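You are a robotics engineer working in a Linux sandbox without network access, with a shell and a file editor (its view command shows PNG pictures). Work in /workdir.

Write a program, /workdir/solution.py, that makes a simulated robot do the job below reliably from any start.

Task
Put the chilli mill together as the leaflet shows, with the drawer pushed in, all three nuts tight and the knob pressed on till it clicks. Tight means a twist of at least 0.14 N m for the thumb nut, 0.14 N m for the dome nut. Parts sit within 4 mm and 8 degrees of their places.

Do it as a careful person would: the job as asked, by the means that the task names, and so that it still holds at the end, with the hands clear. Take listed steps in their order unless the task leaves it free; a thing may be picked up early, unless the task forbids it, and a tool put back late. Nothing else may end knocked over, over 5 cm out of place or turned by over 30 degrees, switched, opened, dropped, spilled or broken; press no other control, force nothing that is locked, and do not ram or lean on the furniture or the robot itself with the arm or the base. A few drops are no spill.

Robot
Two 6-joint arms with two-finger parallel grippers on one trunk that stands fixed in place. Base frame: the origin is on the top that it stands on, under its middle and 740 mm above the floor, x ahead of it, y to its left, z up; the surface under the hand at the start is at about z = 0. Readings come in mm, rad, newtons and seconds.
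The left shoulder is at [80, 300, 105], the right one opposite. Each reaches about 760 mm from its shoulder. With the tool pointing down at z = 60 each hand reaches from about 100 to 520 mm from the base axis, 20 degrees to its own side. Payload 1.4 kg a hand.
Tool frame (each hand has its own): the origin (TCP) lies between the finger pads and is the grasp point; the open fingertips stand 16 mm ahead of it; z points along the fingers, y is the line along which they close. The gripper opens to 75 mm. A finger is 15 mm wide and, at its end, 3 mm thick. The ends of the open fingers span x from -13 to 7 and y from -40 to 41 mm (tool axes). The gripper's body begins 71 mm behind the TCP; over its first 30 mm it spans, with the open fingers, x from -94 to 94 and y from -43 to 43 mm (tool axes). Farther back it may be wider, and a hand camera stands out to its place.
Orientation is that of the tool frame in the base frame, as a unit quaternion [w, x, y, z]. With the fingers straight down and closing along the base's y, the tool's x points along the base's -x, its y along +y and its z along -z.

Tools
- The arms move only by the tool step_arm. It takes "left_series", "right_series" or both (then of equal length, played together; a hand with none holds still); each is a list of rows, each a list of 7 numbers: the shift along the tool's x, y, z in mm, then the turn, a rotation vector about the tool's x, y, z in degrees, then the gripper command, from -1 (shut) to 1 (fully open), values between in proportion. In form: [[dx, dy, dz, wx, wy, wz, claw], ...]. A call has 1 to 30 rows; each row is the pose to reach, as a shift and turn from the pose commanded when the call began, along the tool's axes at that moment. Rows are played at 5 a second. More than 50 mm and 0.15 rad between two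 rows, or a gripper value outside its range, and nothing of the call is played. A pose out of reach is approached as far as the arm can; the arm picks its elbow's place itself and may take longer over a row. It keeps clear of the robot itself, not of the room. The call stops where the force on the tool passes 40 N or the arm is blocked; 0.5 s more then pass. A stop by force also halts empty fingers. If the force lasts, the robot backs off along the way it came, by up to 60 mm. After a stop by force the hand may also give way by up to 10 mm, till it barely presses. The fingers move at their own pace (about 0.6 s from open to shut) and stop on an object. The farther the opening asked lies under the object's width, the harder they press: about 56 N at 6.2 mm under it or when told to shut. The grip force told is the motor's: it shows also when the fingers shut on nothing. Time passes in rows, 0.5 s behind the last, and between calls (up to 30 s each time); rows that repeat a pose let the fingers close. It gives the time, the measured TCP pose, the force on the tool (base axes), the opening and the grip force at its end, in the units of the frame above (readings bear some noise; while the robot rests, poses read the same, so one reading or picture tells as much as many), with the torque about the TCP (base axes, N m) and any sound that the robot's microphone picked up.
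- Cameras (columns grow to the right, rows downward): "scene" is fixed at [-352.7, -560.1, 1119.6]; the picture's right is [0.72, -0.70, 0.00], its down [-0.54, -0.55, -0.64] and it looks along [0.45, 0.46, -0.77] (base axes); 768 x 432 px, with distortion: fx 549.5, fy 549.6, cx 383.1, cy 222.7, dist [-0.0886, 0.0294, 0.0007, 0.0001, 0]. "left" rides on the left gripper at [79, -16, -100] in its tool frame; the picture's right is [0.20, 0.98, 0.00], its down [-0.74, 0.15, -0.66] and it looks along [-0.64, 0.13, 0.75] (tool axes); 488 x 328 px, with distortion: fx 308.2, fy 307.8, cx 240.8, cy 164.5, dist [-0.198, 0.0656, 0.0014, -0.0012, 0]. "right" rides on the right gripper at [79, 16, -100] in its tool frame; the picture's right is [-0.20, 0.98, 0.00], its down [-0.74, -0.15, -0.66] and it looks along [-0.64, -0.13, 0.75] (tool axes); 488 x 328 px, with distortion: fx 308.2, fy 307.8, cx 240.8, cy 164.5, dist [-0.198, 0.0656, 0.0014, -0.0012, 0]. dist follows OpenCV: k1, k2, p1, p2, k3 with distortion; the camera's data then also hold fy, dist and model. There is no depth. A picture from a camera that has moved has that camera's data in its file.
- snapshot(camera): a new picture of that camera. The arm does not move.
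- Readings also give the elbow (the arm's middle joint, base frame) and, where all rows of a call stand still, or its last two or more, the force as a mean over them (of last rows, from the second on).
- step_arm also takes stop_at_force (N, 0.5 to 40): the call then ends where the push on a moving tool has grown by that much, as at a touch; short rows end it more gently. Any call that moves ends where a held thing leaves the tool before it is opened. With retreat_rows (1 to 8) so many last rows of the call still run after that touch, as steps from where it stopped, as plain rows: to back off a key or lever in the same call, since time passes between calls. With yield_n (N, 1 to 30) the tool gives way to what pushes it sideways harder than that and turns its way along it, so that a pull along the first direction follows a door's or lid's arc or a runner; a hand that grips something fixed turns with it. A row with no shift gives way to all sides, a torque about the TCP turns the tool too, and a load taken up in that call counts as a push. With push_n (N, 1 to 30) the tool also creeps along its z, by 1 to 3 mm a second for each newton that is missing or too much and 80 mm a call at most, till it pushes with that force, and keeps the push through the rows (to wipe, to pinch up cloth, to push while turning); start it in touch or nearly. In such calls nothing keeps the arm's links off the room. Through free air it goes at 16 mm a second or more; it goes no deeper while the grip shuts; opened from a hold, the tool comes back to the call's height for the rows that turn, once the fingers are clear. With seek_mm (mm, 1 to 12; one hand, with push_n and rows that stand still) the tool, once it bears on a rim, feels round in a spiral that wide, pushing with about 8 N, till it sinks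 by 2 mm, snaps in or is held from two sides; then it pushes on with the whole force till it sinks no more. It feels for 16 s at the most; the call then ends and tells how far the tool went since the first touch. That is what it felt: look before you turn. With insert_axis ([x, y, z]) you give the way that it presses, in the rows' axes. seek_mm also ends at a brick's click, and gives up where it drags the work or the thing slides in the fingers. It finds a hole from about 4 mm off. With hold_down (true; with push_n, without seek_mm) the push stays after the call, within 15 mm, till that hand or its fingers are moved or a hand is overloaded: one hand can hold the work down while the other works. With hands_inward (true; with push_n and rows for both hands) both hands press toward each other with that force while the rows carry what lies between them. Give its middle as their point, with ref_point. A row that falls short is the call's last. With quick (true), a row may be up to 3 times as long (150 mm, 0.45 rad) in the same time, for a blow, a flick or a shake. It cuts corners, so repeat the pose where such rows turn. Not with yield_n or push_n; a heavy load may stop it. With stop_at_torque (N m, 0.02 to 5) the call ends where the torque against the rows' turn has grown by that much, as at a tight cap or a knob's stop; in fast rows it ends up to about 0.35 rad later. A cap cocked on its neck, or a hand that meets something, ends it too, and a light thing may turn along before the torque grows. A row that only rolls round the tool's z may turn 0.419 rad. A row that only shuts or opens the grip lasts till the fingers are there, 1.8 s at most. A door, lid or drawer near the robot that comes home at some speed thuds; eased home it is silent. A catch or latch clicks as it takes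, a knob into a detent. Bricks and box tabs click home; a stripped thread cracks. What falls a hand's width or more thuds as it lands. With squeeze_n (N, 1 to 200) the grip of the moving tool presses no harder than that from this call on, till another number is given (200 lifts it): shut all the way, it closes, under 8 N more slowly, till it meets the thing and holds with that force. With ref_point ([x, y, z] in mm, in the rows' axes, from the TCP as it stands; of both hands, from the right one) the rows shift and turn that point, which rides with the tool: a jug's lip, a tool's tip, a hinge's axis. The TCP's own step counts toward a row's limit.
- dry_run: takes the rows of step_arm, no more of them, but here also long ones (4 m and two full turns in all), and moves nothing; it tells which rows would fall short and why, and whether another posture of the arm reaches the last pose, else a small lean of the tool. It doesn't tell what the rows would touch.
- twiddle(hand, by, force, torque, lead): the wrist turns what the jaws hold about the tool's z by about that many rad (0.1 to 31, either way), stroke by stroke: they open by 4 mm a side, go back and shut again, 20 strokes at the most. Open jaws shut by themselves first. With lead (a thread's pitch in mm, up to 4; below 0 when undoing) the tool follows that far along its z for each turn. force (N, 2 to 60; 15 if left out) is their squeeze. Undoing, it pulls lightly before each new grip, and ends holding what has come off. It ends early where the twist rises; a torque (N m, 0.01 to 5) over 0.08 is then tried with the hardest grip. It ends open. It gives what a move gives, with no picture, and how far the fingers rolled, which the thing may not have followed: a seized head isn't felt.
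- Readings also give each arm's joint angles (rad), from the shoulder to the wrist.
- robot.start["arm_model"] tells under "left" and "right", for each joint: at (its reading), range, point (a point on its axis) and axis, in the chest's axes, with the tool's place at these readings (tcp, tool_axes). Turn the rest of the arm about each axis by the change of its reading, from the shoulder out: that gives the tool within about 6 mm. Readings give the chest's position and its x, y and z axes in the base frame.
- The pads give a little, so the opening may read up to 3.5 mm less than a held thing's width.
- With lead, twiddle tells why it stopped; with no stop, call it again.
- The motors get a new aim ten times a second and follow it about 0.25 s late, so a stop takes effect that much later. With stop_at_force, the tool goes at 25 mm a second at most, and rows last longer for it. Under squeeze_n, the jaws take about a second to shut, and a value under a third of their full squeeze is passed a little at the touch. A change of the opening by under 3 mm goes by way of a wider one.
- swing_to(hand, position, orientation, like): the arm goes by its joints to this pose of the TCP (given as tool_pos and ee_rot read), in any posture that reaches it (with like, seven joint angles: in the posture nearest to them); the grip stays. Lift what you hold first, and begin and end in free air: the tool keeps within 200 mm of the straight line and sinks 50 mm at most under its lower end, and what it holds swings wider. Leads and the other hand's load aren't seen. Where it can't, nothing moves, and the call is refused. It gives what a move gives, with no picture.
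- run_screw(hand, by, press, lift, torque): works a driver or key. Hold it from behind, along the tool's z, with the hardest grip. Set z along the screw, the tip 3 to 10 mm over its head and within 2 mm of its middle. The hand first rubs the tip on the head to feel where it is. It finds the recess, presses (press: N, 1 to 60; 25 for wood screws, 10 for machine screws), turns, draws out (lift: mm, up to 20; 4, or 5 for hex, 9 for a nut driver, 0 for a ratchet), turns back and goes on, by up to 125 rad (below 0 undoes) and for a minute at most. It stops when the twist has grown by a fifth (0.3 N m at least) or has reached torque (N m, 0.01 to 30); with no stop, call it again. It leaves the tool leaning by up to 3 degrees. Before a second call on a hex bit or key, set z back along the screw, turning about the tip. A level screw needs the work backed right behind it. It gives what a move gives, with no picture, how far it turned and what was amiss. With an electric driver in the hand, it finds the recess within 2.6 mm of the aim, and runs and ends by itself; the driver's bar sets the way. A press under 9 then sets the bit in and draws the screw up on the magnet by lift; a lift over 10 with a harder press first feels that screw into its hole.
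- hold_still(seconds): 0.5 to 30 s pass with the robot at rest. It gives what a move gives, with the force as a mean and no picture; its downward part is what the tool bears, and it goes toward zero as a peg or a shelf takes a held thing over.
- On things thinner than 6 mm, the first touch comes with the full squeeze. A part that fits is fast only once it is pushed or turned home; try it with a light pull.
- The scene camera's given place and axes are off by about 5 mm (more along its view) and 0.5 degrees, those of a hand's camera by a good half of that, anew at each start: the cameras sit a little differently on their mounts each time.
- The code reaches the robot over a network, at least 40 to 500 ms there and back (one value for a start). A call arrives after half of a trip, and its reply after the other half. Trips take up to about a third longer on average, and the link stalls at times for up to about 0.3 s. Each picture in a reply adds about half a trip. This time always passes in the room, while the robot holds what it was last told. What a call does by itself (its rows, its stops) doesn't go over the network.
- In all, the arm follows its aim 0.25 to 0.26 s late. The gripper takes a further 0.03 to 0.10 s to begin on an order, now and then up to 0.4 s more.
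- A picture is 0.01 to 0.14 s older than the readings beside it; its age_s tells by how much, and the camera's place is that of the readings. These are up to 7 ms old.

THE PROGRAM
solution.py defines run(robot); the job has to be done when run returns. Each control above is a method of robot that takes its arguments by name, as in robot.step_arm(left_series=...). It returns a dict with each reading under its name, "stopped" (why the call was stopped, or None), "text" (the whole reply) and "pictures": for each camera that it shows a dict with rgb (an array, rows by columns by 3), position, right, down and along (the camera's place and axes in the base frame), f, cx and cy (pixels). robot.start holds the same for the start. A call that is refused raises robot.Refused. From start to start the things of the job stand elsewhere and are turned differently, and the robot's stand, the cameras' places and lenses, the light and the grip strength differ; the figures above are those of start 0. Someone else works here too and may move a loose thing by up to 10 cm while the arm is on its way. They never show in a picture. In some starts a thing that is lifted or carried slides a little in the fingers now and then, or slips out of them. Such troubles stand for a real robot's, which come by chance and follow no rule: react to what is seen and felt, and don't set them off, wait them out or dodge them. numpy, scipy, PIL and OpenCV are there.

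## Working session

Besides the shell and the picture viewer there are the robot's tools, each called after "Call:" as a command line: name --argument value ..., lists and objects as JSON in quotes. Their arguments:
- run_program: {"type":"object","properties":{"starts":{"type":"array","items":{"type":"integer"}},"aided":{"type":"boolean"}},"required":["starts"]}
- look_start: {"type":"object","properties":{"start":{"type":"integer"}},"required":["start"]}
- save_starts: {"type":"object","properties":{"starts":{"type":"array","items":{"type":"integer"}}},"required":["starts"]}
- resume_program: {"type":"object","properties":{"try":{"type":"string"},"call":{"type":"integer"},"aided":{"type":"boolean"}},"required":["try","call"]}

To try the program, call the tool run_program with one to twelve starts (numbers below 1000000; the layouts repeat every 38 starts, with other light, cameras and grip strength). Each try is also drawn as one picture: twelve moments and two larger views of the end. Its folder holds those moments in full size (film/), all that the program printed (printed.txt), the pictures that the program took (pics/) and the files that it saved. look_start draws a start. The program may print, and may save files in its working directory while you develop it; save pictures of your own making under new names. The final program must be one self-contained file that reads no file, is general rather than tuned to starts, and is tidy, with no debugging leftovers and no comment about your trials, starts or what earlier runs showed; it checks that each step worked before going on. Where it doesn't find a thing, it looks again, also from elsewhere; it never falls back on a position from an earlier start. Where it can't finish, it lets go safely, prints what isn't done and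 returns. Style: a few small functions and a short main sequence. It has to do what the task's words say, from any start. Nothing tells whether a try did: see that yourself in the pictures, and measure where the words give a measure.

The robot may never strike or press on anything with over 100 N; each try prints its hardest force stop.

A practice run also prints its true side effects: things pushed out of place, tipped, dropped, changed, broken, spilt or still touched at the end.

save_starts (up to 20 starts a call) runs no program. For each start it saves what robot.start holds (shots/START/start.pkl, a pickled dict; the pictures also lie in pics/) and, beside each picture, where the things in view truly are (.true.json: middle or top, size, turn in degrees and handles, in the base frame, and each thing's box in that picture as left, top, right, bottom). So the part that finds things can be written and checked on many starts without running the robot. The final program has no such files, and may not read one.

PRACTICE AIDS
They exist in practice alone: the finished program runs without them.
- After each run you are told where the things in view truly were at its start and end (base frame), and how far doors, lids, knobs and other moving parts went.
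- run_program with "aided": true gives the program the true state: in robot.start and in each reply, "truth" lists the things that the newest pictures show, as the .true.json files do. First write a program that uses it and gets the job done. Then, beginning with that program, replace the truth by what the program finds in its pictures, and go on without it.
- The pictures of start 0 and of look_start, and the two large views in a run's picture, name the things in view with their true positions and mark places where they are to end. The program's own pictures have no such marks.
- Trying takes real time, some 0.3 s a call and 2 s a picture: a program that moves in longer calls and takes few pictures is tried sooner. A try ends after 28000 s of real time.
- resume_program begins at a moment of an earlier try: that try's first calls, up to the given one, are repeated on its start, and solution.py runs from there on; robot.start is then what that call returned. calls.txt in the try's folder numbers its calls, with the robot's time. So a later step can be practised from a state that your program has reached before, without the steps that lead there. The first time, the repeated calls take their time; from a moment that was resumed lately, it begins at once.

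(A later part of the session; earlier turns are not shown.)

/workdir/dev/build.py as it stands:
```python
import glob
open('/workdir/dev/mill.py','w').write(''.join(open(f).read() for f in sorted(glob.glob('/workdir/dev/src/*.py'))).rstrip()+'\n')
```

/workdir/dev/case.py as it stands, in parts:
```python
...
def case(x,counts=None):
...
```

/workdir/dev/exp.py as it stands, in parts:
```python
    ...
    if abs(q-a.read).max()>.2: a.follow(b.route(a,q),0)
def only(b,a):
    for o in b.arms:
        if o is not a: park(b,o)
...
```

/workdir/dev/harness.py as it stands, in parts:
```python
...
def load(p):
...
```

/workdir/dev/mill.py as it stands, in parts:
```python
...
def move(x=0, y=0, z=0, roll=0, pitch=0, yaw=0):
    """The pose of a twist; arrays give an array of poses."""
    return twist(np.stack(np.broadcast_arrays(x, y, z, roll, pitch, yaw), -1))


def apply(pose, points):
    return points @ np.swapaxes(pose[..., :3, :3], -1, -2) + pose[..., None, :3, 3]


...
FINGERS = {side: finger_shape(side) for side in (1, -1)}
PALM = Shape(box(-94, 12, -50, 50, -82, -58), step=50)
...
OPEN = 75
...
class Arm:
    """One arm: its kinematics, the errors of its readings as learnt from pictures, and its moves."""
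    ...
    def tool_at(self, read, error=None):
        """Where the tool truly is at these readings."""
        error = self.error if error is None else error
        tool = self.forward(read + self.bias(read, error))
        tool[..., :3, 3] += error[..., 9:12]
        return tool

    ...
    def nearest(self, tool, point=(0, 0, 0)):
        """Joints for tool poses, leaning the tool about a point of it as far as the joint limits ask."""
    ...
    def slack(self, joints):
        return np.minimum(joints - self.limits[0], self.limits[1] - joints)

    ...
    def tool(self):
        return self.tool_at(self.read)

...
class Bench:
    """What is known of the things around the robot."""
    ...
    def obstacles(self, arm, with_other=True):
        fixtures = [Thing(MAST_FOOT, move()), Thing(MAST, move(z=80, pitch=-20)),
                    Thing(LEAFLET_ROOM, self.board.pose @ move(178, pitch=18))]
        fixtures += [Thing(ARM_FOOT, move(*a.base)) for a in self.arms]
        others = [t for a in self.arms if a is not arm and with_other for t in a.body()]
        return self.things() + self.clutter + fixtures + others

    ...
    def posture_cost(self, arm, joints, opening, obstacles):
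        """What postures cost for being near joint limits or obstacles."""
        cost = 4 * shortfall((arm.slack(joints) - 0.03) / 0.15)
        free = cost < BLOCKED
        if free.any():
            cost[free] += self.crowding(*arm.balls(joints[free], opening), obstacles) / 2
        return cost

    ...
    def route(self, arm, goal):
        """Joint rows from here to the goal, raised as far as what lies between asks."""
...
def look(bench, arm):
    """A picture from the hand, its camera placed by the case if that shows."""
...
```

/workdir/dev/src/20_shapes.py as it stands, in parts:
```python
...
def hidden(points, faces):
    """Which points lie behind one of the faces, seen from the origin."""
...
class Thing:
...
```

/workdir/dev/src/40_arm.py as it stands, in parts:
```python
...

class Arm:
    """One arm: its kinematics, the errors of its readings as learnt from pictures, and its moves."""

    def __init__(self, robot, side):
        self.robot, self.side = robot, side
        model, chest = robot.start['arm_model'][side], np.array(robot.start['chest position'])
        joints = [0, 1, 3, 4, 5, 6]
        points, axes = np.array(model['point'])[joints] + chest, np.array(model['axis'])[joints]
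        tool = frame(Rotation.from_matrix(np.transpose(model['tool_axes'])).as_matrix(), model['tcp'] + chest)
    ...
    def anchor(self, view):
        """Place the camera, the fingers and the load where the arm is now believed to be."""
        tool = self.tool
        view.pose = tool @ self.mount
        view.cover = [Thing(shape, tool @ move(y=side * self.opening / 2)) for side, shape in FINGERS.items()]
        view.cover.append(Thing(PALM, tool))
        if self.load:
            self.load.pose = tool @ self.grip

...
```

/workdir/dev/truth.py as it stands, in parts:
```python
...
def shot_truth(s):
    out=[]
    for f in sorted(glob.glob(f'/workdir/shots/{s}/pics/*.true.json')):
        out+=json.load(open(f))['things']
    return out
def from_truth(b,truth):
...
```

View /tmp/a.png

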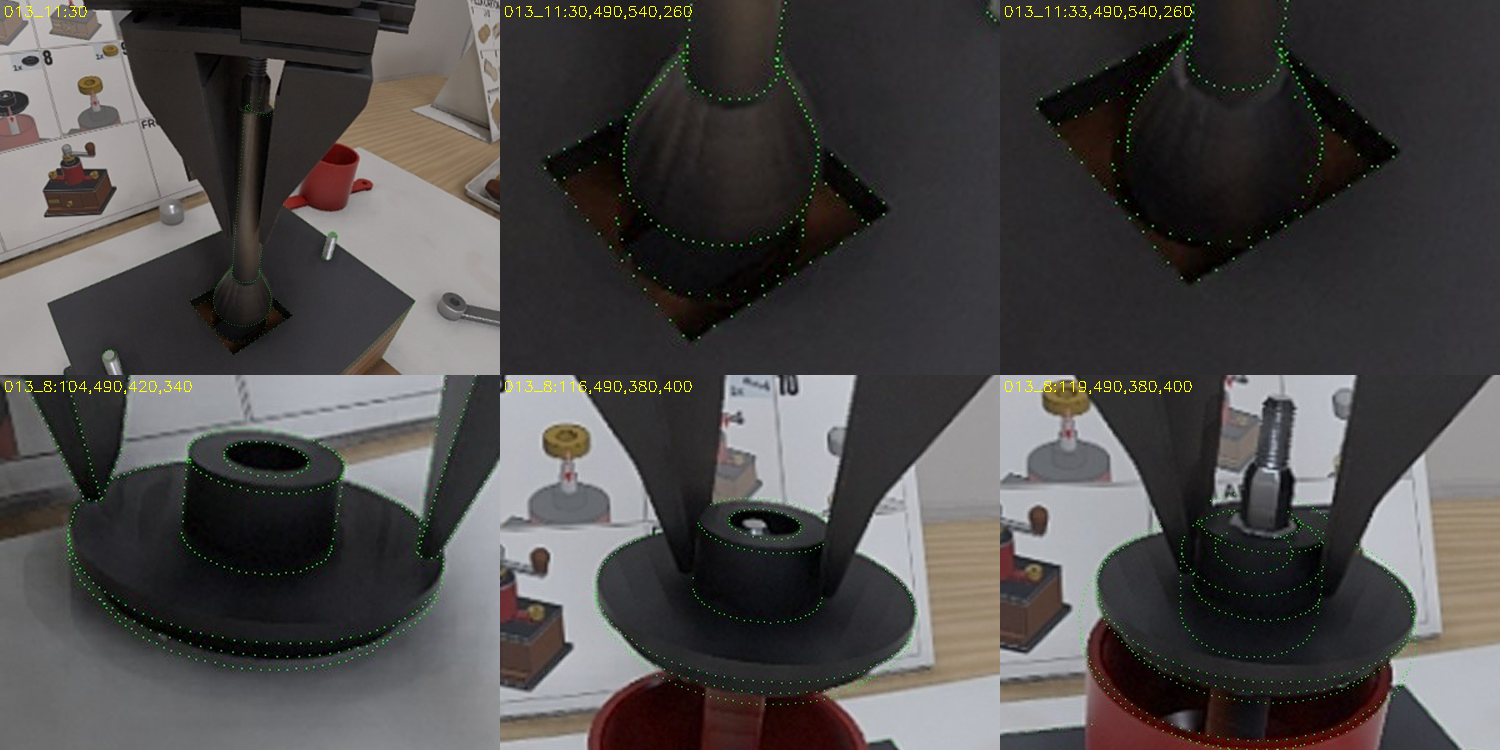

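```bash
cd /workdir; cat dev/parts.py | head -60; python - <<'E'
import sys; sys.path.insert(0,'/workdir/dev')
from truth import *
seen={}
for s in range(38):
    for t in shot_truth(s): seen.setdefault(t['name'],{}).setdefault(tuple(t['size']),0); seen[t['name']][tuple(t['size'])]+=1
for k,v in seen.items(): print(k,v)
print(shot_truth(0)[0])
E
```

```text
import sys; sys.path.insert(0,'/workdir/dev')
from bundle import *
from scipy.optimize import least_squares
V=views('/workdir/runs/004_start3','/workdir/runs/005_start3'); finger_masks(V); cams=pickle.load(open('/tmp/cams.pkl','rb'))
st=load('/workdir/runs/004_start3')[0][2]
for s in('left','right'):
    k=Kin(st,s); mt=inv(k.home)@View(st['pictures'][s]).pose; W=[(i,v) for i,v in enumerate(V) if v.side==s]
    for i,v in W: v.q=k.ik(v.pose@inv(mt),np.array(v.r[s+'_joint angles'])[J]); v.good=i in cams and cams[i][1][2]<.4 and i not in(60,44,34)
    def pred(v,x): return T(p=x[18:21])@k.fk(v.q+(x[:6]+x[12:18]*k.fk(v.q,True)[1][2]/300)/1000)@twist(x[6:12])@mt
    def res(x):
        o=[]
        for i,v in W:
            if v.good: e=mt@inv(pred(v,x))@cams[i][0]@inv(mt); o.append(np.r_[e[:3,3],rvec(e[:3,:3])*150])
        return np.r_[np.ravel(o),x[:6]/60,x[6:9]/.8,x[9:12]/4,x[12:18]/30,x[18:]/3]
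    r=least_squares(res,np.zeros(21)); print(r.x,r.fun[:-21].reshape(-1,6).std(0))
    for i,v in W: v.C=cams[i][0] if v.good else pred(v,r.x)
def at(x,y,z,yaw,off=(0,0,0)): return T(rot([0,0,np.radians(yaw+90)]),(x,y,z))@T(p=off)
def tube(p,**k): return lathe([*p,p[0]],**k)
def drawer(g,a,c):
    tray=rects([(40,40,0,0,0),(0,g.L,-g.w,g.w,0),(0,g.L,-g.w,g.w,g.h),(.1,g.L-g.t,g.t-g.w,g.w-g.t,g.h),(.1,g.L-g.t,g.t-g.w,g.w-g.t,g.f),(40,40,0,0,g.f)])
    knob=along_x(lathe([(0,g.k0),(g.kr-2,g.k0),(g.kr,g.k0+2),(g.kr,g.k1),(g.sr,g.k1),(g.sr,-g.ft)],n=20))+[0,0,g.kz]
    return Shape(tray,box(-g.ft,0,-g.fw,g.fw,0,g.fh),knob,counts=c)
M=dict(
 drawer=(drawer,dict(L=88,w=28,h=36,t=4,f=4,ft=8,fw=33,fh=42,k0=-31,k1=-19,kr=9,sr=4.5,kz=20),[(at(356,293,10,-19,(-28.5,0,0)),(23,24,25,26,27,30))]),
 spindle=(lambda g,a,c:Shape(lathe([(0,0),(g.R,0),(g.R,g.z0),(g.r1,g.z1),(g.r,g.z1),(g.r,g.z2-.6),(g.r-.6,g.z2),(0,g.z2)]),lathe([(g.hx,g.z2),(g.hx,g.z3),(0,g.z3)],n=6,phase=.5*int(sys.argv[2])),lathe([(g.tr,g.z3),(g.tr,g.z4-1),(g.tr-1,g.z4),(0,g.z4)],n=16),counts=c,step=1),dict(R=14,z0=3,r1=7,z1=20,r=6,z2=100,hx=4.5,z3=110,tr=3,z4=122),[(at(395,155,10,-90),(1,2,8,15,18,23,24,26,28,29,30,31,32))]),
 ring=(lambda g,a,c:Shape(box(-g.w,g.w,-g.w,g.w,0,g.h),lathe([(g.r+1,g.h+.02),(g.r,g.h+.02),(g.r,g.h-.5)]),counts=c,step=1),dict(w=18,h=18,r=16),[(at(426,21,10,124),(3,6,28,31,43,44,47,59,60))]),
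 hopper=(lambda g,a,c:Shape(lathe([(0,0),(g.R0,0),(g.R,g.h),(g.r,g.h),(g.r-1,25),(0,25)]),box(-g.w,g.w,-g.e+5,g.e-5,0,g.t-.01),*[tube([(g.hr,0),(g.er,0),(g.er,g.t),(g.hr,g.t)],at=(0,s*g.e,0),n=20) for s in(1,-1)],counts=c,step=1.5),dict(R0=28.5,R=29.5,h=58,r=26.5,w=8,e=66.5,t=4,hr=3.8,er=10.5),[(at(413,-183,10,-13),(1,2,3,8,12,15,18,45,46,47,48,49,53))]),
 lid=(lambda g,a,c:Shape(tube([(g.r,0),(26,0),(26,g.z0),(g.R,g.z0),(g.R,g.z1),(g.hr,g.z2),(g.hr,g.h),(g.r,g.h)]),counts=c,step=1),dict(r=6.4,z0=4,R=29.5,z1=7,z2=7.5,hr=12,h=21),[(at(136,112,0,91),(34,35,36,39))]),
 spacer=(lambda g,a,c:Shape(tube([(g.r,0),(g.R,0),(g.R,g.h),(g.r,g.h)]),counts=c,step=1),dict(r=6.5,R=17,h=11),[(at(445,148,10,170),(0,1,21,23,24,26,33))]),
 crank=(lambda g,a,c:Shape(lathe([(0,0),(g.R,0),(g.R,g.h),(0,g.h)]),lathe([(g.hx+1,g.h+.02),(g.hx,g.h+.02),(g.hx,g.h-.5)],n=6),box(-g.w,g.w,-g.L,-5,.01,g.t),lathe([(g.pr+1,g.t+.01),(g.pr,g.t+.01),(g.pr,g.ph-1),(g.pr-1,g.ph),(0,g.ph)],(0,-g.py,0),16),counts=c,step=1),dict(R=11.5,h=10,hx=4.8,w=7,L=84.5,t=5,pr=4,ph=26,py=77),[(at(240,-268,10,-57,(0,36.5,0)),(50,51,52,53,54))]),
 nut=(lambda g,a,c:Shape(tube([(g.r,0),(g.b,0),(g.b,g.z),(g.R,g.z),(g.R,g.h),(g.r,g.h)]),counts=c,step=1),dict(r=3,b=8,z=3.5,R=12.5,h=15),[(at(188,11,10,0),(35,36,40,41,42,55,56)),(at(438,-76,10,0),(45,47,48,49,59))]),
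 dome=(lambda g,a,c:Shape(lathe([(0,0),(g.R,0),(g.R,g.z),(g.r1,g.z1),(g.r,g.h),(0,g.h)]),counts=c,step=1),dict(R=12.5,z=12,r1=9.5,z1=17,r=4.5,h=20),[(at(142,-85,0,0),(3,6,35,36,41,55,56))]),
 knob=(lambda g,a,c:Shape(lathe([(0,0),(g.r0,0),(g.r1,12),(g.r2,23),(g.R,g.z),(g.r,g.h-1),(0,g.h)]),counts=c,step=1),dict(r0=9.5,r1=11,r2=14,R=14.5,z=29,r=9,h=36),[(at(402,-328,10,0),(46,48,53,57,58))]))
ims=[];lab=[]
for name in sys.argv[1].split(','):
    make,par,inst=M[name]; obs=[]; S=make(type('g',(),par),None,None)
    for P,ids in inst:
        for i in ids:
            v=V[i]; M0=inv(v.C)@P; j,uv,n=visible(v,S,M0)
            if len(j)<10: continue
            gx=cv2.Sobel(v.img,-1,1,0);gy=cv2.Sobel(v.img,-1,0,1); best=[]
            for du in range(-9,10):
                for dv in range(-9,10):
                    u=np.clip((uv+[du,dv]).round().astype(int),0,v.size-1); a,b=gx[u[:,1],u[:,0]],gy[u[:,1],u[:,0]]
                    best.append(((((a*n[:,:1]+b*n[:,1:])**2).sum(1)/((a*a+b*b).sum(1)+600)).mean()-(du*du+dv*dv)*4e-4,du,dv))
            _,du,dv=max(best); obs.append(dict(v=v,M=T(p=np.array([du,dv,0])*M0[2,3]/300)@M0,g=len(obs),i=i))
    p,D=bundle(make,par,obs,len(obs),(3,2.5,2,2,1.5,1.5,1,1,1,.7,.7,.7),[.5,.5,.5,2,2,1.5],parw=.5)
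    print(name,p,'\n',[(o['i'],*map(float,o['q'][1:]),round(float(d[5]),1)) for o,d in zip(obs,D)])
    for o in sorted(obs,key=lambda o:o['M'][2,3])[:2]:
        h=int(min(np.ptp(o['uv'],axis=0).max()/2+10,160)); ims.append(draw(o['v'],[o['uv']],((o['uv'].max(0)+o['uv'].min(0))/2,h),150/h)); lab.append(o['i'])
montage(ims,5,'/tmp/a.png',labels=lab)
mill drawer {(66.0, 119.0, 42.0): 111}
burr spindle {(28.0, 28.0, 122.0): 111}
burr ring {(36.0, 36.0, 18.0): 114}
mill hopper {(154.0, 59.0, 58.0): 114}
hopper lid {(59.0, 59.0, 21.0): 114}
spacer ring {(34.0, 34.0, 11.0): 111}
mill crank {(96.0, 23.0, 26.0): 114}
thumb nut {(25.0, 25.0, 15.0): 222}
crank knob {(29.0, 29.0, 36.0): 111}
brown drumette {(82.0, 36.0, 28.0): 66}
yellow drumette {(82.0, 37.0, 29.0): 75}
oblong dish {(125.0, 200.0, 12.0): 99}
leaflet {(420.0, 193.0, 265.0): 63}
mill case {(180.0, 140.0, 98.0): 114}
white prep board {(760.0, 320.0, 10.0): 114}
red drumette {(82.0, 37.0, 28.0): 51}
dome nut {(25.0, 25.0, 20.0): 108}
dip tub {(52.0, 52.0, 33.0): 12}
{'name': 'mill drawer', 'centre': [288.0, 407.0, 28.0], 'size': [66.0, 119.0, 42.0], 'yaw': 72.0, 'tilt': 10, 'foot_top_z': [-1.0, 57.0], 'box': [412, -7, 490, 19]}
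```

```bash
cd /workdir; cat > dev/src/60_find.py <<'E'
# ---------------------------------------------------------------- finding

def outlooks(arm):
    """Postures above all that stands on the table, with the hand as steep as the wrist allows."""
    tools = move(*arm.base) @ move(np.array([170, 240, 310, 380]), 0, 175, pitch=180)
    joints = np.array([q + (swivel, 0, 0, 0, yaw, roll) for q in arm.nearest(tools)
                       for swivel in np.arange(-1.75, 1.8, 0.35) for yaw in (-0.5, 0, 0.5)
                       for roll in (-1.9, -1.3, -0.65, 0, 0.65, 1.3, 1.9)])
    return joints[(arm.slack(joints) > 0.04).all(1)]


def clearness(bench, arm, joints, spots):
    """How well, from 0 to 1, the hand's camera shows spots from each of these postures."""
    cameras = arm.tool_at(joints) @ arm.mount
    local = apply(inv(cameras), spots)
    x, y, z = np.moveaxis(local, -1, 0)
    eyes, distance = cameras[:, None, :3, 3], norm(local, axis=-1)
    clear = (abs(x) < 0.78 * z) & (y < 0) & (y > -0.48 * z)
    for share in (0.06, 0.12, 0.2, 0.3):
        clear[clear] = bench.case.distance((spots + share * (eyes - spots))[clear]) > 0
    steepness = (eyes - spots)[..., 2] / distance
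    return clear * np.interp(distance, (300, 480), (1, 0)) * np.interp(steepness, (0.35, 0.6), (0, 1))


def sweep(bench, spots, want):
    """Pictures from one outlook after another, each chosen to show what is still most wanted."""
    options = []
    for arm in bench.arms:
        joints = outlooks(arm)
        cost = bench.posture_cost(arm, joints, OPEN, bench.obstacles(arm, with_other=False))
        joints = joints[cost < 1]
        options.append((arm, joints, clearness(bench, arm, joints, spots)))
    want = want / want.sum()
    while True:
        gains = [shows @ want / (1 + 0.25 * abs(joints - arm.read).max(1)) for arm, joints, shows in options]
        which = np.argmax([gain.max() for gain in gains])
        (arm, joints, shows), best = options[which], gains[which].argmax()
        if gains[which][best] < 0.004:
            return
        want = want * (1 - 0.9 * shows[best])
        shows[best] = 0
        make_room(bench, arm)
        arm.follow(bench.route(arm, joints[best]), rest=1)
        yield arm, look(bench, arm), want.sum()


def make_room(bench, arm):
    """Take the other arm out of this one's way."""
    for other in bench.arms:
        parked = other.nearest(move(*other.base, yaw=20 * np.sign(other.base[1])) @ move(170, 0, 250, pitch=160))
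        if other is not arm and abs(other.read - parked)[:4].max() > 0.2 and abs(other.base[1] - bench.case.pose[1, 3]) < 700:
            other.follow(bench.route(other, parked), rest=0)


def table_spots(bench):
    x, y = np.meshgrid(np.arange(-270, 190, 25), np.arange(-450, 451, 25))
    spots = apply(bench.board.pose, np.c_[x.ravel(), y.ravel(), np.full(x.size, 15)])
    return spots[bench.case.distance(spots) > 10]


E
sed -i 's/^def only(b,a):/def only(b,a): make_room(b,a)\ndef _only(b,a):/' dev/exp.py
cd dev; python build.py; cat > /tmp/t4.py <<'E'
import os; os.environ['OPENBLAS_NUM_THREADS']='1'
import sys,pickle,time; sys.path.insert(0,'/workdir/dev')
from truth import *
import mill
np.set_printoptions(precision=2,suppress=True,linewidth=170)
ims=[]
for s in (0,4,12,28):
    class R: start=pickle.load(open(f'/workdir/shots/{s}/start.pkl','rb'))
    b=Bench(R); from_truth(b,shot_truth(s)); b.loose=[]
    def follow(a,path,rest=2): a.read=path[-1]; a.n=getattr(a,'n',0)+len(path)
    mill.Arm.follow=follow; mill.look=lambda b,a:None
    S=table_spots(b); t=time.time(); print(s,b.case.pose[:3,3],[a.limits for a in b.arms][0] if s==0 else '')
    for a,v,left in sweep(b,S,np.ones(len(S))): print('  ',a.side,a.read,a.tool[:3,3],'%.2f'%left)
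    print(time.time()-t,[getattr(a,'n',0) for a in b.arms])
E
python /tmp/t4.py | cut -c1-150 | head -64
```

```text
0 [316.  10.  10.] (array([-2.8 , -3.11, -0.21, -1.3 , -1.54, -2.06]), array([2.8 , 0.49, 2.81, 1.78, 1.54, 2.06]))
   left [-1.4  -1.27  1.03  1.47 -0.   -1.3 ] [  87.83 -111.72  185.55] 0.89
   left [-0.7  -1.27  1.03  1.47  0.   -0.65] [339.85  29.35 177.94] 0.81
   right [ 1.4  -1.27  1.03  1.47  0.    1.3 ] [ 87.84 111.68 185.52] 0.72
   left [-0.   -1.27  1.03  1.47  0.   -1.3 ] [470.37 257.55 185.55] 0.66
   right [ 0.   -1.27  1.03  1.47  0.    1.3 ] [ 470.34 -257.57  185.52] 0.60
   right [ 0.35 -1.27  1.03  1.47  0.    1.3 ] [ 430.9  -119.4   185.52] 0.55
   right [ 1.4  -1.27  1.03  1.47  0.    0.  ] [124.49  74.47 175.  ] 0.51
   left [-1.4  -1.27  1.03  1.47  0.   -0.  ] [124.49 -74.47 175.  ] 0.46
   left [ 0.35 -1.27  1.03  1.47  0.   -1.3 ] [460.04 400.87 185.55] 0.42
   left [-0.35 -1.27  1.03  1.47  0.   -1.3 ] [430.93 119.37 185.55] 0.39
   right [-0.35 -1.27  1.03  1.47  0.    1.3 ] [ 460.   -400.88  185.52] 0.36
   right [ 0.35 -1.27  1.03  1.47 -0.5   0.65] [379.28 -73.65 209.22] 0.34
   left [-1.4  -1.27  1.03  1.47  0.    1.3 ] [171.48 -97.32 185.56] 0.31
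   right [ 1.4  -1.27  1.03  1.47  0.   -1.3 ] [171.44  97.33 185.54] 0.28
   right [ 1.05 -1.27  1.03  1.47  0.   -1.9 ] [312.47  56.7  194.04] 0.26
   left [-1.05 -1.27  1.03  1.47  0.    1.9 ] [312.52 -56.68 194.08] 0.24
   left [-1.4  -1.27  1.03  1.47  0.    1.9 ] [ 174.9  -121.68  194.08] 0.23
   left [-1.05 -1.27  1.03  1.47 -0.5   1.9 ] [370.71  -8.09 232.2 ] 0.22
   right [ 1.4  -1.27  1.03  1.47  0.   -1.9 ] [174.85 121.68 194.04] 0.21
   right [ 1.4  -1.27  1.03  1.47  0.5  -1.9 ] [246.16  96.01 232.15] 0.20
   left [-0.35 -1.27  1.03  1.47  0.   -0.65] [415.68 141.75 177.94] 0.20
   left [-1.05 -1.27  1.03  1.47  0.   -0.65] [230.07 -50.24 177.94] 0.19
   right [ 0.   -1.27  1.03  1.47  0.    0.65] [ 448.36 -273.36  177.93] 0.18
   left [-0.   -1.27  1.03  1.47  0.   -0.65] [448.38 273.34 177.94] 0.18
   left [-1.4  -1.27  1.03  1.47  0.   -0.65] [ 99.66 -87.36 177.94] 0.17
   right [ 1.4  -1.27  1.03  1.47  0.    0.65] [ 99.67  87.34 177.93] 0.16
   left [-0.35 -1.27  1.03  1.47  0.5  -0.65] [379.27  73.62 209.25] 0.16
   right [ 0.35 -1.27  1.03  1.47  0.    0.65] [ 415.67 -141.77  177.93] 0.15
23.163634777069092 [299, 283]
4 [316. 110.  10.] 
   left [-1.05 -1.27  1.04  1.47 -0.    0.  ] [249.08 -29.72 175.  ] 0.88
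   right [ 1.4  -1.27  1.04  1.47 -0.    1.3 ] [ 88.04 111.48 185.52] 0.78
   left [-1.4  -1.27  1.04  1.47  0.   -0.65] [ 99.79 -87.47 177.95] 0.70
   left [-0.35 -1.27  1.04  1.47  0.   -0.65] [415.81 141.67 177.95] 0.64
   left [ 0.35 -1.27  1.04  1.47  0.   -1.3 ] [460.13 400.84 185.58] 0.57
   right [ 0.35 -1.27  1.04  1.47 -0.    0.65] [ 415.78 -141.94  177.93] 0.51
   right [ 0.7  -1.27  1.04  1.47 -0.    0.65] [339.98 -29.53 177.93] 0.47
   left [-1.4  -1.27  1.04  1.47  0.    1.3 ] [171.57 -97.34 185.56] 0.43
   right [ 1.4  -1.27  1.04  1.47 -0.   -1.3 ] [171.42  97.16 185.54] 0.39
   left [ 0.7  -1.27  1.04  1.47  0.   -1.3 ] [401.26 531.93 185.58] 0.35
   left [ 0.   -1.27  1.04  1.47  0.   -1.3 ] [470.49 257.52 185.58] 0.32
   left [-1.05 -1.27  1.04  1.47  0.   -0.65] [230.21 -50.34 177.95] 0.30
   right [ 0.   -1.27  1.04  1.47 -0.    1.3 ] [ 470.36 -257.78  185.52] 0.28
   right [ 1.4  -1.27  1.04  1.47 -0.    0.65] [ 99.83  87.21 177.93] 0.26
   left [-0.35 -1.27  1.04  1.47  0.5  -0.65] [379.39  73.57 209.26] 0.25
   left [-1.4  -1.27  1.04  1.47  0.   -1.3 ] [  88.   -111.82  185.58] 0.23
   left [ 0.   -1.27  1.04  1.47  0.   -1.9 ] [495.05 258.3  194.11] 0.22
   left [ 0.35 -1.27  1.04  1.47  0.   -1.9 ] [482.94 410.   194.11] 0.21
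   right [ 1.4  -1.27  1.04  1.47 -0.   -1.9 ] [174.82 121.44 194.03] 0.20
   right [ 1.4  -1.27  1.04  1.47  0.5  -1.9 ] [246.14  95.76 232.08] 0.19
   left [-1.4  -1.27  1.04  1.47  0.    0.65] [152.28 -78.38 177.94] 0.18
   left [-1.05 -1.27  1.04  1.47  0.    1.3 ] [301.02 -35.   185.56] 0.17
   left [ 0.7  -1.27  1.04  1.47  0.    1.9 ] [365.84 612.02 194.09] 0.17
   right [ 1.4  -1.27  1.04  1.47 -0.    1.9 ] [ 92.93 135.51 194.01] 0.16
   left [ 1.05 -1.27  1.04  1.47  0.   -1.3 ] [301.01 634.88 185.58] 0.15
   right [ 0.35 -1.27  1.04  1.47 -0.    0.  ] [ 416.96 -169.8   175.  ] 0.15
20.77796745300293 [307, 247]
12 [316. -90.  10.] 
   right [ 1.05 -1.27  1.03  1.48  0.   -0.65] [276.26  23.76 177.91] 0.88
   left [-1.4  -1.27  1.03  1.48 -0.   -1.3 ] [  87.97 -111.72  185.47] 0.78
   left [-0.7  -1.27  1.03  1.48 -0.   -0.65] [339.91  29.38 177.92] 0.70
   right [-0.35 -1.27  1.03  1.48  0.    1.3 ] [ 459.96 -400.95  185.43] 0.64
   right [ 0.   -1.27  1.03  1.48  0.    1.9 ] [ 494.87 -258.39  193.84] 0.58
```

```bash
cd /workdir/dev; python - <<'E'
p='src/60_find.py'; s=open(p).read()
s=s.replace("np.array([170, 240, 310, 380])","np.array([210, 290, 380])").replace("for yaw in (-0.5, 0, 0.5)\n                       for roll in (-1.9, -1.3, -0.65, 0, 0.65, 1.3, 1.9)])","\n                       for yaw, roll in [(0, 0)] + [(s * y, s * r) for s in (1, -1) for y in (0, YS*0.45) for r in (0.7, 1.3, 1.85)]])")
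s=s.replace("""    clear = (abs(x) < 0.78 * z) & (y < 0) & (y > -0.48 * z)
""","""    clear = (abs(x) < 0.8 * z) & (abs(y) < 0.5 * z) & (distance < 560)
    cover = np.concatenate([apply(inv(arm.mount) @ t.pose, t.shape.faces) for t in hand_cover(np.eye(4), OPEN)])
    clear[clear] = ~hidden(local[clear], cover)
""").replace("(300, 480)","(380, 560)").replace("joints[cost < 1]","joints[cost < 5]").replace("< 0.004","< 0.008").replace("YS*","-")
open(p,'w').write(s)
p='src/40_arm.py'; s=open(p).read()
s=s.replace("""        view.cover = [Thing(shape, tool @ move(y=side * self.opening / 2)) for side, shape in FINGERS.items()]
        view.cover.append(Thing(PALM, tool))
""","        view.cover = hand_cover(tool, self.opening)\n")
s=s.replace("class Arm:","""def hand_cover(tool, opening):
    \"\"\"The parts of the hand that show in its camera.\"\"\"
    return [Thing(shape, tool @ move(y=side * opening / 2)) for side, shape in FINGERS.items()] + [Thing(PALM, tool)]


class Arm:""")
open(p,'w').write(s)
E
python build.py; python /tmp/t4.py | cut -c1-150 | head -40; sed -i 's/for y in (0, -0.45)/for y in (0, 0.45)/' src/60_find.py; python build.py; python /tmp/t4.py | cut -c1-150 | head -20
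```

```text
0 [316.  10.  10.] (array([-2.8 , -3.11, -0.21, -1.3 , -1.54, -2.06]), array([2.8 , 0.49, 2.81, 1.78, 1.54, 2.06]))
   left [-0.35 -1.66  1.46  1.73 -0.   -0.7 ] [257.15 197.79 175.41] 0.79
   right [ 0.35 -1.66  1.46  1.73 -0.    0.7 ] [ 257.14 -197.81  175.41] 0.58
   right [ 1.4  -1.66  1.46  1.73  0.    1.3 ] [ 59.25 -54.13 176.28] 0.40
   left [-0.35 -1.66  1.46  1.73 -0.   -1.3 ] [272.88 177.06 176.27] 0.30
   right [ 0.35 -1.66  1.46  1.73 -0.    1.3 ] [ 272.85 -177.09  176.28] 0.22
   left [-0.35 -1.66  1.46  1.73  0.45 -1.3 ] [248.22 113.54 211.26] 0.16
   left [ 0.35 -1.66  1.46  1.73 -0.   -1.3 ] [302.   343.18 176.27] 0.12
   right [ 0.   -1.66  1.46  1.73  0.45 -1.85] [ 324.66 -410.39  212.16] 0.09
   right [ 0.35 -1.66  1.46  1.73 -0.   -1.85] [ 324.39 -248.44  177.23] 0.06
   left [ 0.35 -1.66  1.46  1.73  0.45 -1.3 ] [324.06 278.71 211.26] 0.05
   left [-1.05 -1.37  1.16  1.72  0.45 -0.7 ] [123.47  -7.59 204.51] 0.04
7.777465581893921 [82, 87]
4 [316. 110.  10.] 
   left [ 0.   -1.66  1.46  1.73 -0.   -0.7 ] [280.37 271.56 175.42] 0.78
   right [ 0.35 -1.66  1.46  1.73  0.   -0.7 ] [ 276.68 -251.11  175.42] 0.57
   left [-1.4  -1.37  1.16  1.72 -0.   -1.3 ] [ 73.   -24.82 177.13] 0.40
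   left [ 0.   -1.66  1.46  1.73 -0.   -1.3 ] [302.25 257.52 176.31] 0.29
   left [-0.35 -1.66  1.46  1.73  0.45 -1.3 ] [248.34 113.53 211.29] 0.23
   right [ 0.   -1.66  1.46  1.73  0.   -1.85] [ 325.99 -342.26  177.26] 0.16
   left [ 0.7  -1.66  1.46  1.73 -0.   -0.7 ] [246.81 420.19 175.42] 0.12
   right [ 0.7  -1.27  1.04  1.47 -0.    0.7 ] [339.86 -27.39 178.37] 0.09
   right [ 0.7  -1.66  1.46  1.73 -0.45  1.3 ] [172.93 -60.57 211.22] 0.07
   left [ 0.7  -1.66  1.46  1.73  0.45 -1.3 ] [315.38 370.54 211.29] 0.05
   left [ 0.   -1.66  1.46  1.73  0.45 -1.3 ] [300.83 189.41 211.29] 0.04
7.93571925163269 [91, 94]
12 [316. -90.  10.] 
   right [ 0.   -1.66  1.46  1.73 -0.    0.7 ] [ 280.21 -271.69  175.4 ] 0.78
   left [-0.35 -1.66  1.46  1.73  0.    0.7 ] [276.56 251.07 175.4 ] 0.56
   left [-1.4  -1.66  1.46  1.73 -0.   -1.3 ] [ 59.37  54.11 176.24] 0.40
   right [ 0.   -1.66  1.46  1.73 -0.    1.3 ] [ 302.03 -257.65  176.24] 0.30
   right [ 0.35 -1.66  1.46  1.73 -0.45  1.3 ] [ 248.21 -113.69  211.17] 0.22
   left [-0.7  -1.66  1.46  1.73 -0.45  1.85] [333.45 213.99 212.07] 0.15
   right [-0.35 -1.66  1.46  1.73  0.45 -1.85] [ 270.72 -494.37  212.05] 0.11
   right [ 0.35 -1.66  1.46  1.73 -0.   -1.85] [ 324.27 -248.42  177.16] 0.07
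   left [-0.35 -1.66  1.46  1.73  0.   -1.85] [295.38 169.13 177.16] 0.05
   right [-0.7  -1.66  1.46  1.73 -0.45  1.3 ] [ 315.21 -370.64  211.17] 0.04
8.020498991012573 [106, 95]
28 [316. 510.  10.] 
   left [-0.35 -1.66  1.46  1.73  0.    0.  ] [257.37 228.09 175.  ] 0.81
0 [316.  10.  10.] (array([-2.8 , -3.11, -0.21, -1.3 , -1.54, -2.06]), array([2.8 , 0.49, 2.81, 1.78, 1.54, 2.06]))
   left [-0.35 -1.66  1.46  1.73 -0.   -0.7 ] [257.15 197.79 175.41] 0.79
   right [ 0.35 -1.66  1.46  1.73 -0.    0.7 ] [ 257.14 -197.81  175.41] 0.58
   right [ 1.4  -1.66  1.46  1.73  0.    1.3 ] [ 59.25 -54.13 176.28] 0.40
   left [-0.35 -1.66  1.46  1.73 -0.   -1.3 ] [272.88 177.06 176.27] 0.30
   right [ 0.35 -1.66  1.46  1.73 -0.    1.3 ] [ 272.85 -177.09  176.28] 0.22
   left [-0.7  -1.66  1.46  1.73 -0.    1.3 ] [272.52 176.38 176.27] 0.17
   left [ 0.35 -1.66  1.46  1.73 -0.    1.85] [295.41 431.02 177.21] 0.14
   right [ 0.   -1.66  1.46  1.73 -0.    1.3 ] [ 302.08 -257.57  176.28] 0.11
   left [ 1.4  -1.66  1.46  1.73 -0.   -1.85] [146.88 555.06 177.21] 0.08
   right [ 0.7  -1.66  1.46  1.73 -0.    1.85] [236.11 -96.2  177.23] 0.06
   left [-0.35 -1.27  1.03  1.47  0.   -0.  ] [416.86 169.7  175.  ] 0.05
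   right [-0.35 -1.37  1.16  1.72 -0.45 -0.7 ] [ 357.83 -358.91  179.88] 0.04
   right [ 1.4  -1.27  1.03  1.47  0.   -1.85] [175.16 119.61 193.35] 0.03
11.648635149002075 [131, 107]
4 [316. 110.  10.] 
   left [ 0.   -1.66  1.46  1.73 -0.   -0.7 ] [280.37 271.56 175.42] 0.78
   right [ 0.35 -1.66  1.46  1.73  0.   -0.7 ] [ 276.68 -251.11  175.42] 0.57
   left [-1.4  -1.37  1.16  1.72 -0.   -1.3 ] [ 73.   -24.82 177.13] 0.40
   left [ 0.   -1.66  1.46  1.73 -0.   -1.3 ] [302.25 257.52 176.31] 0.29Traceback (most recent call last):
  File "/tmp/t4.py", line 13, in <module>
    for a,v,left in sweep(b,S,np.ones(len(S))): print('  ',a.side,a.read,a.tool[:3,3],'%.2f'%left)
                    ~~~~~^^^^^^^^^^^^^^^^^^^^^
  File "/workdir/dev/mill.py", line 835, in sweep
    arm.follow(bench.route(arm, joints[best]), rest=1)
               ~~~~~~~~~~~^^^^^^^^^^^^^^^^^^^
  File "/workdir/dev/mill.py", line 769, in route
    raise Trouble('there is no free way for the %s arm' % arm.side)
mill.Trouble: there is no free way for the left arm
```

```bash
cd /workdir; ls; ls dev dev/src runs | head -120; wc -l dev/src/*.py dev/*.py solution.py
```

```text
dev
pics
runs
shots
solution.py
start0
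dev:
__pycache__
build.py
bundle.py
cams.pkl
case.py
eng.py
exp.py
harness.py
kin.py
mill.py
mont.py
o.sh
ov.py
parts.py
rec.py
src
tab.py
truth.py
z.py

dev/src:
10_geometry.py
20_shapes.py
30_vision.py
40_arm.py
50_plan.py
60_find.py
70_skills.py

runs:
003_start0
004_start3
005_start3
006_start3
007_start3
008_start2
008_start3
009_start3
010_start2
010_start3
010_start41
011_start11
011_start19
011_start2
011_start20
011_start29
011_start3
011_start32
011_start4
011_start6
011_start7
011_start8
011_start9
012_start11
012_start19
012_start2
012_start20
012_start29
012_start3
012_start4
012_start6
012_start7
012_start8
013_start10
013_start11
013_start2
013_start29
013_start3
013_start4
013_start6
013_start8
    67 dev/src/10_geometry.py
   180 dev/src/20_shapes.py
   161 dev/src/30_vision.py
   264 dev/src/40_arm.py
   118 dev/src/50_plan.py
    62 dev/src/60_find.py
   193 dev/src/70_skills.py
     2 dev/build.py
    65 dev/bundle.py
    49 dev/case.py
    67 dev/eng.py
    35 dev/exp.py
   103 dev/harness.py
    48 dev/kin.py
  1043 dev/mill.py
    11 dev/mont.py
    17 dev/ov.py
    51 dev/parts.py
    20 dev/rec.py
    11 dev/tab.py
    21 dev/truth.py
    13 dev/z.py
    51 solution.py
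  2652 total
```

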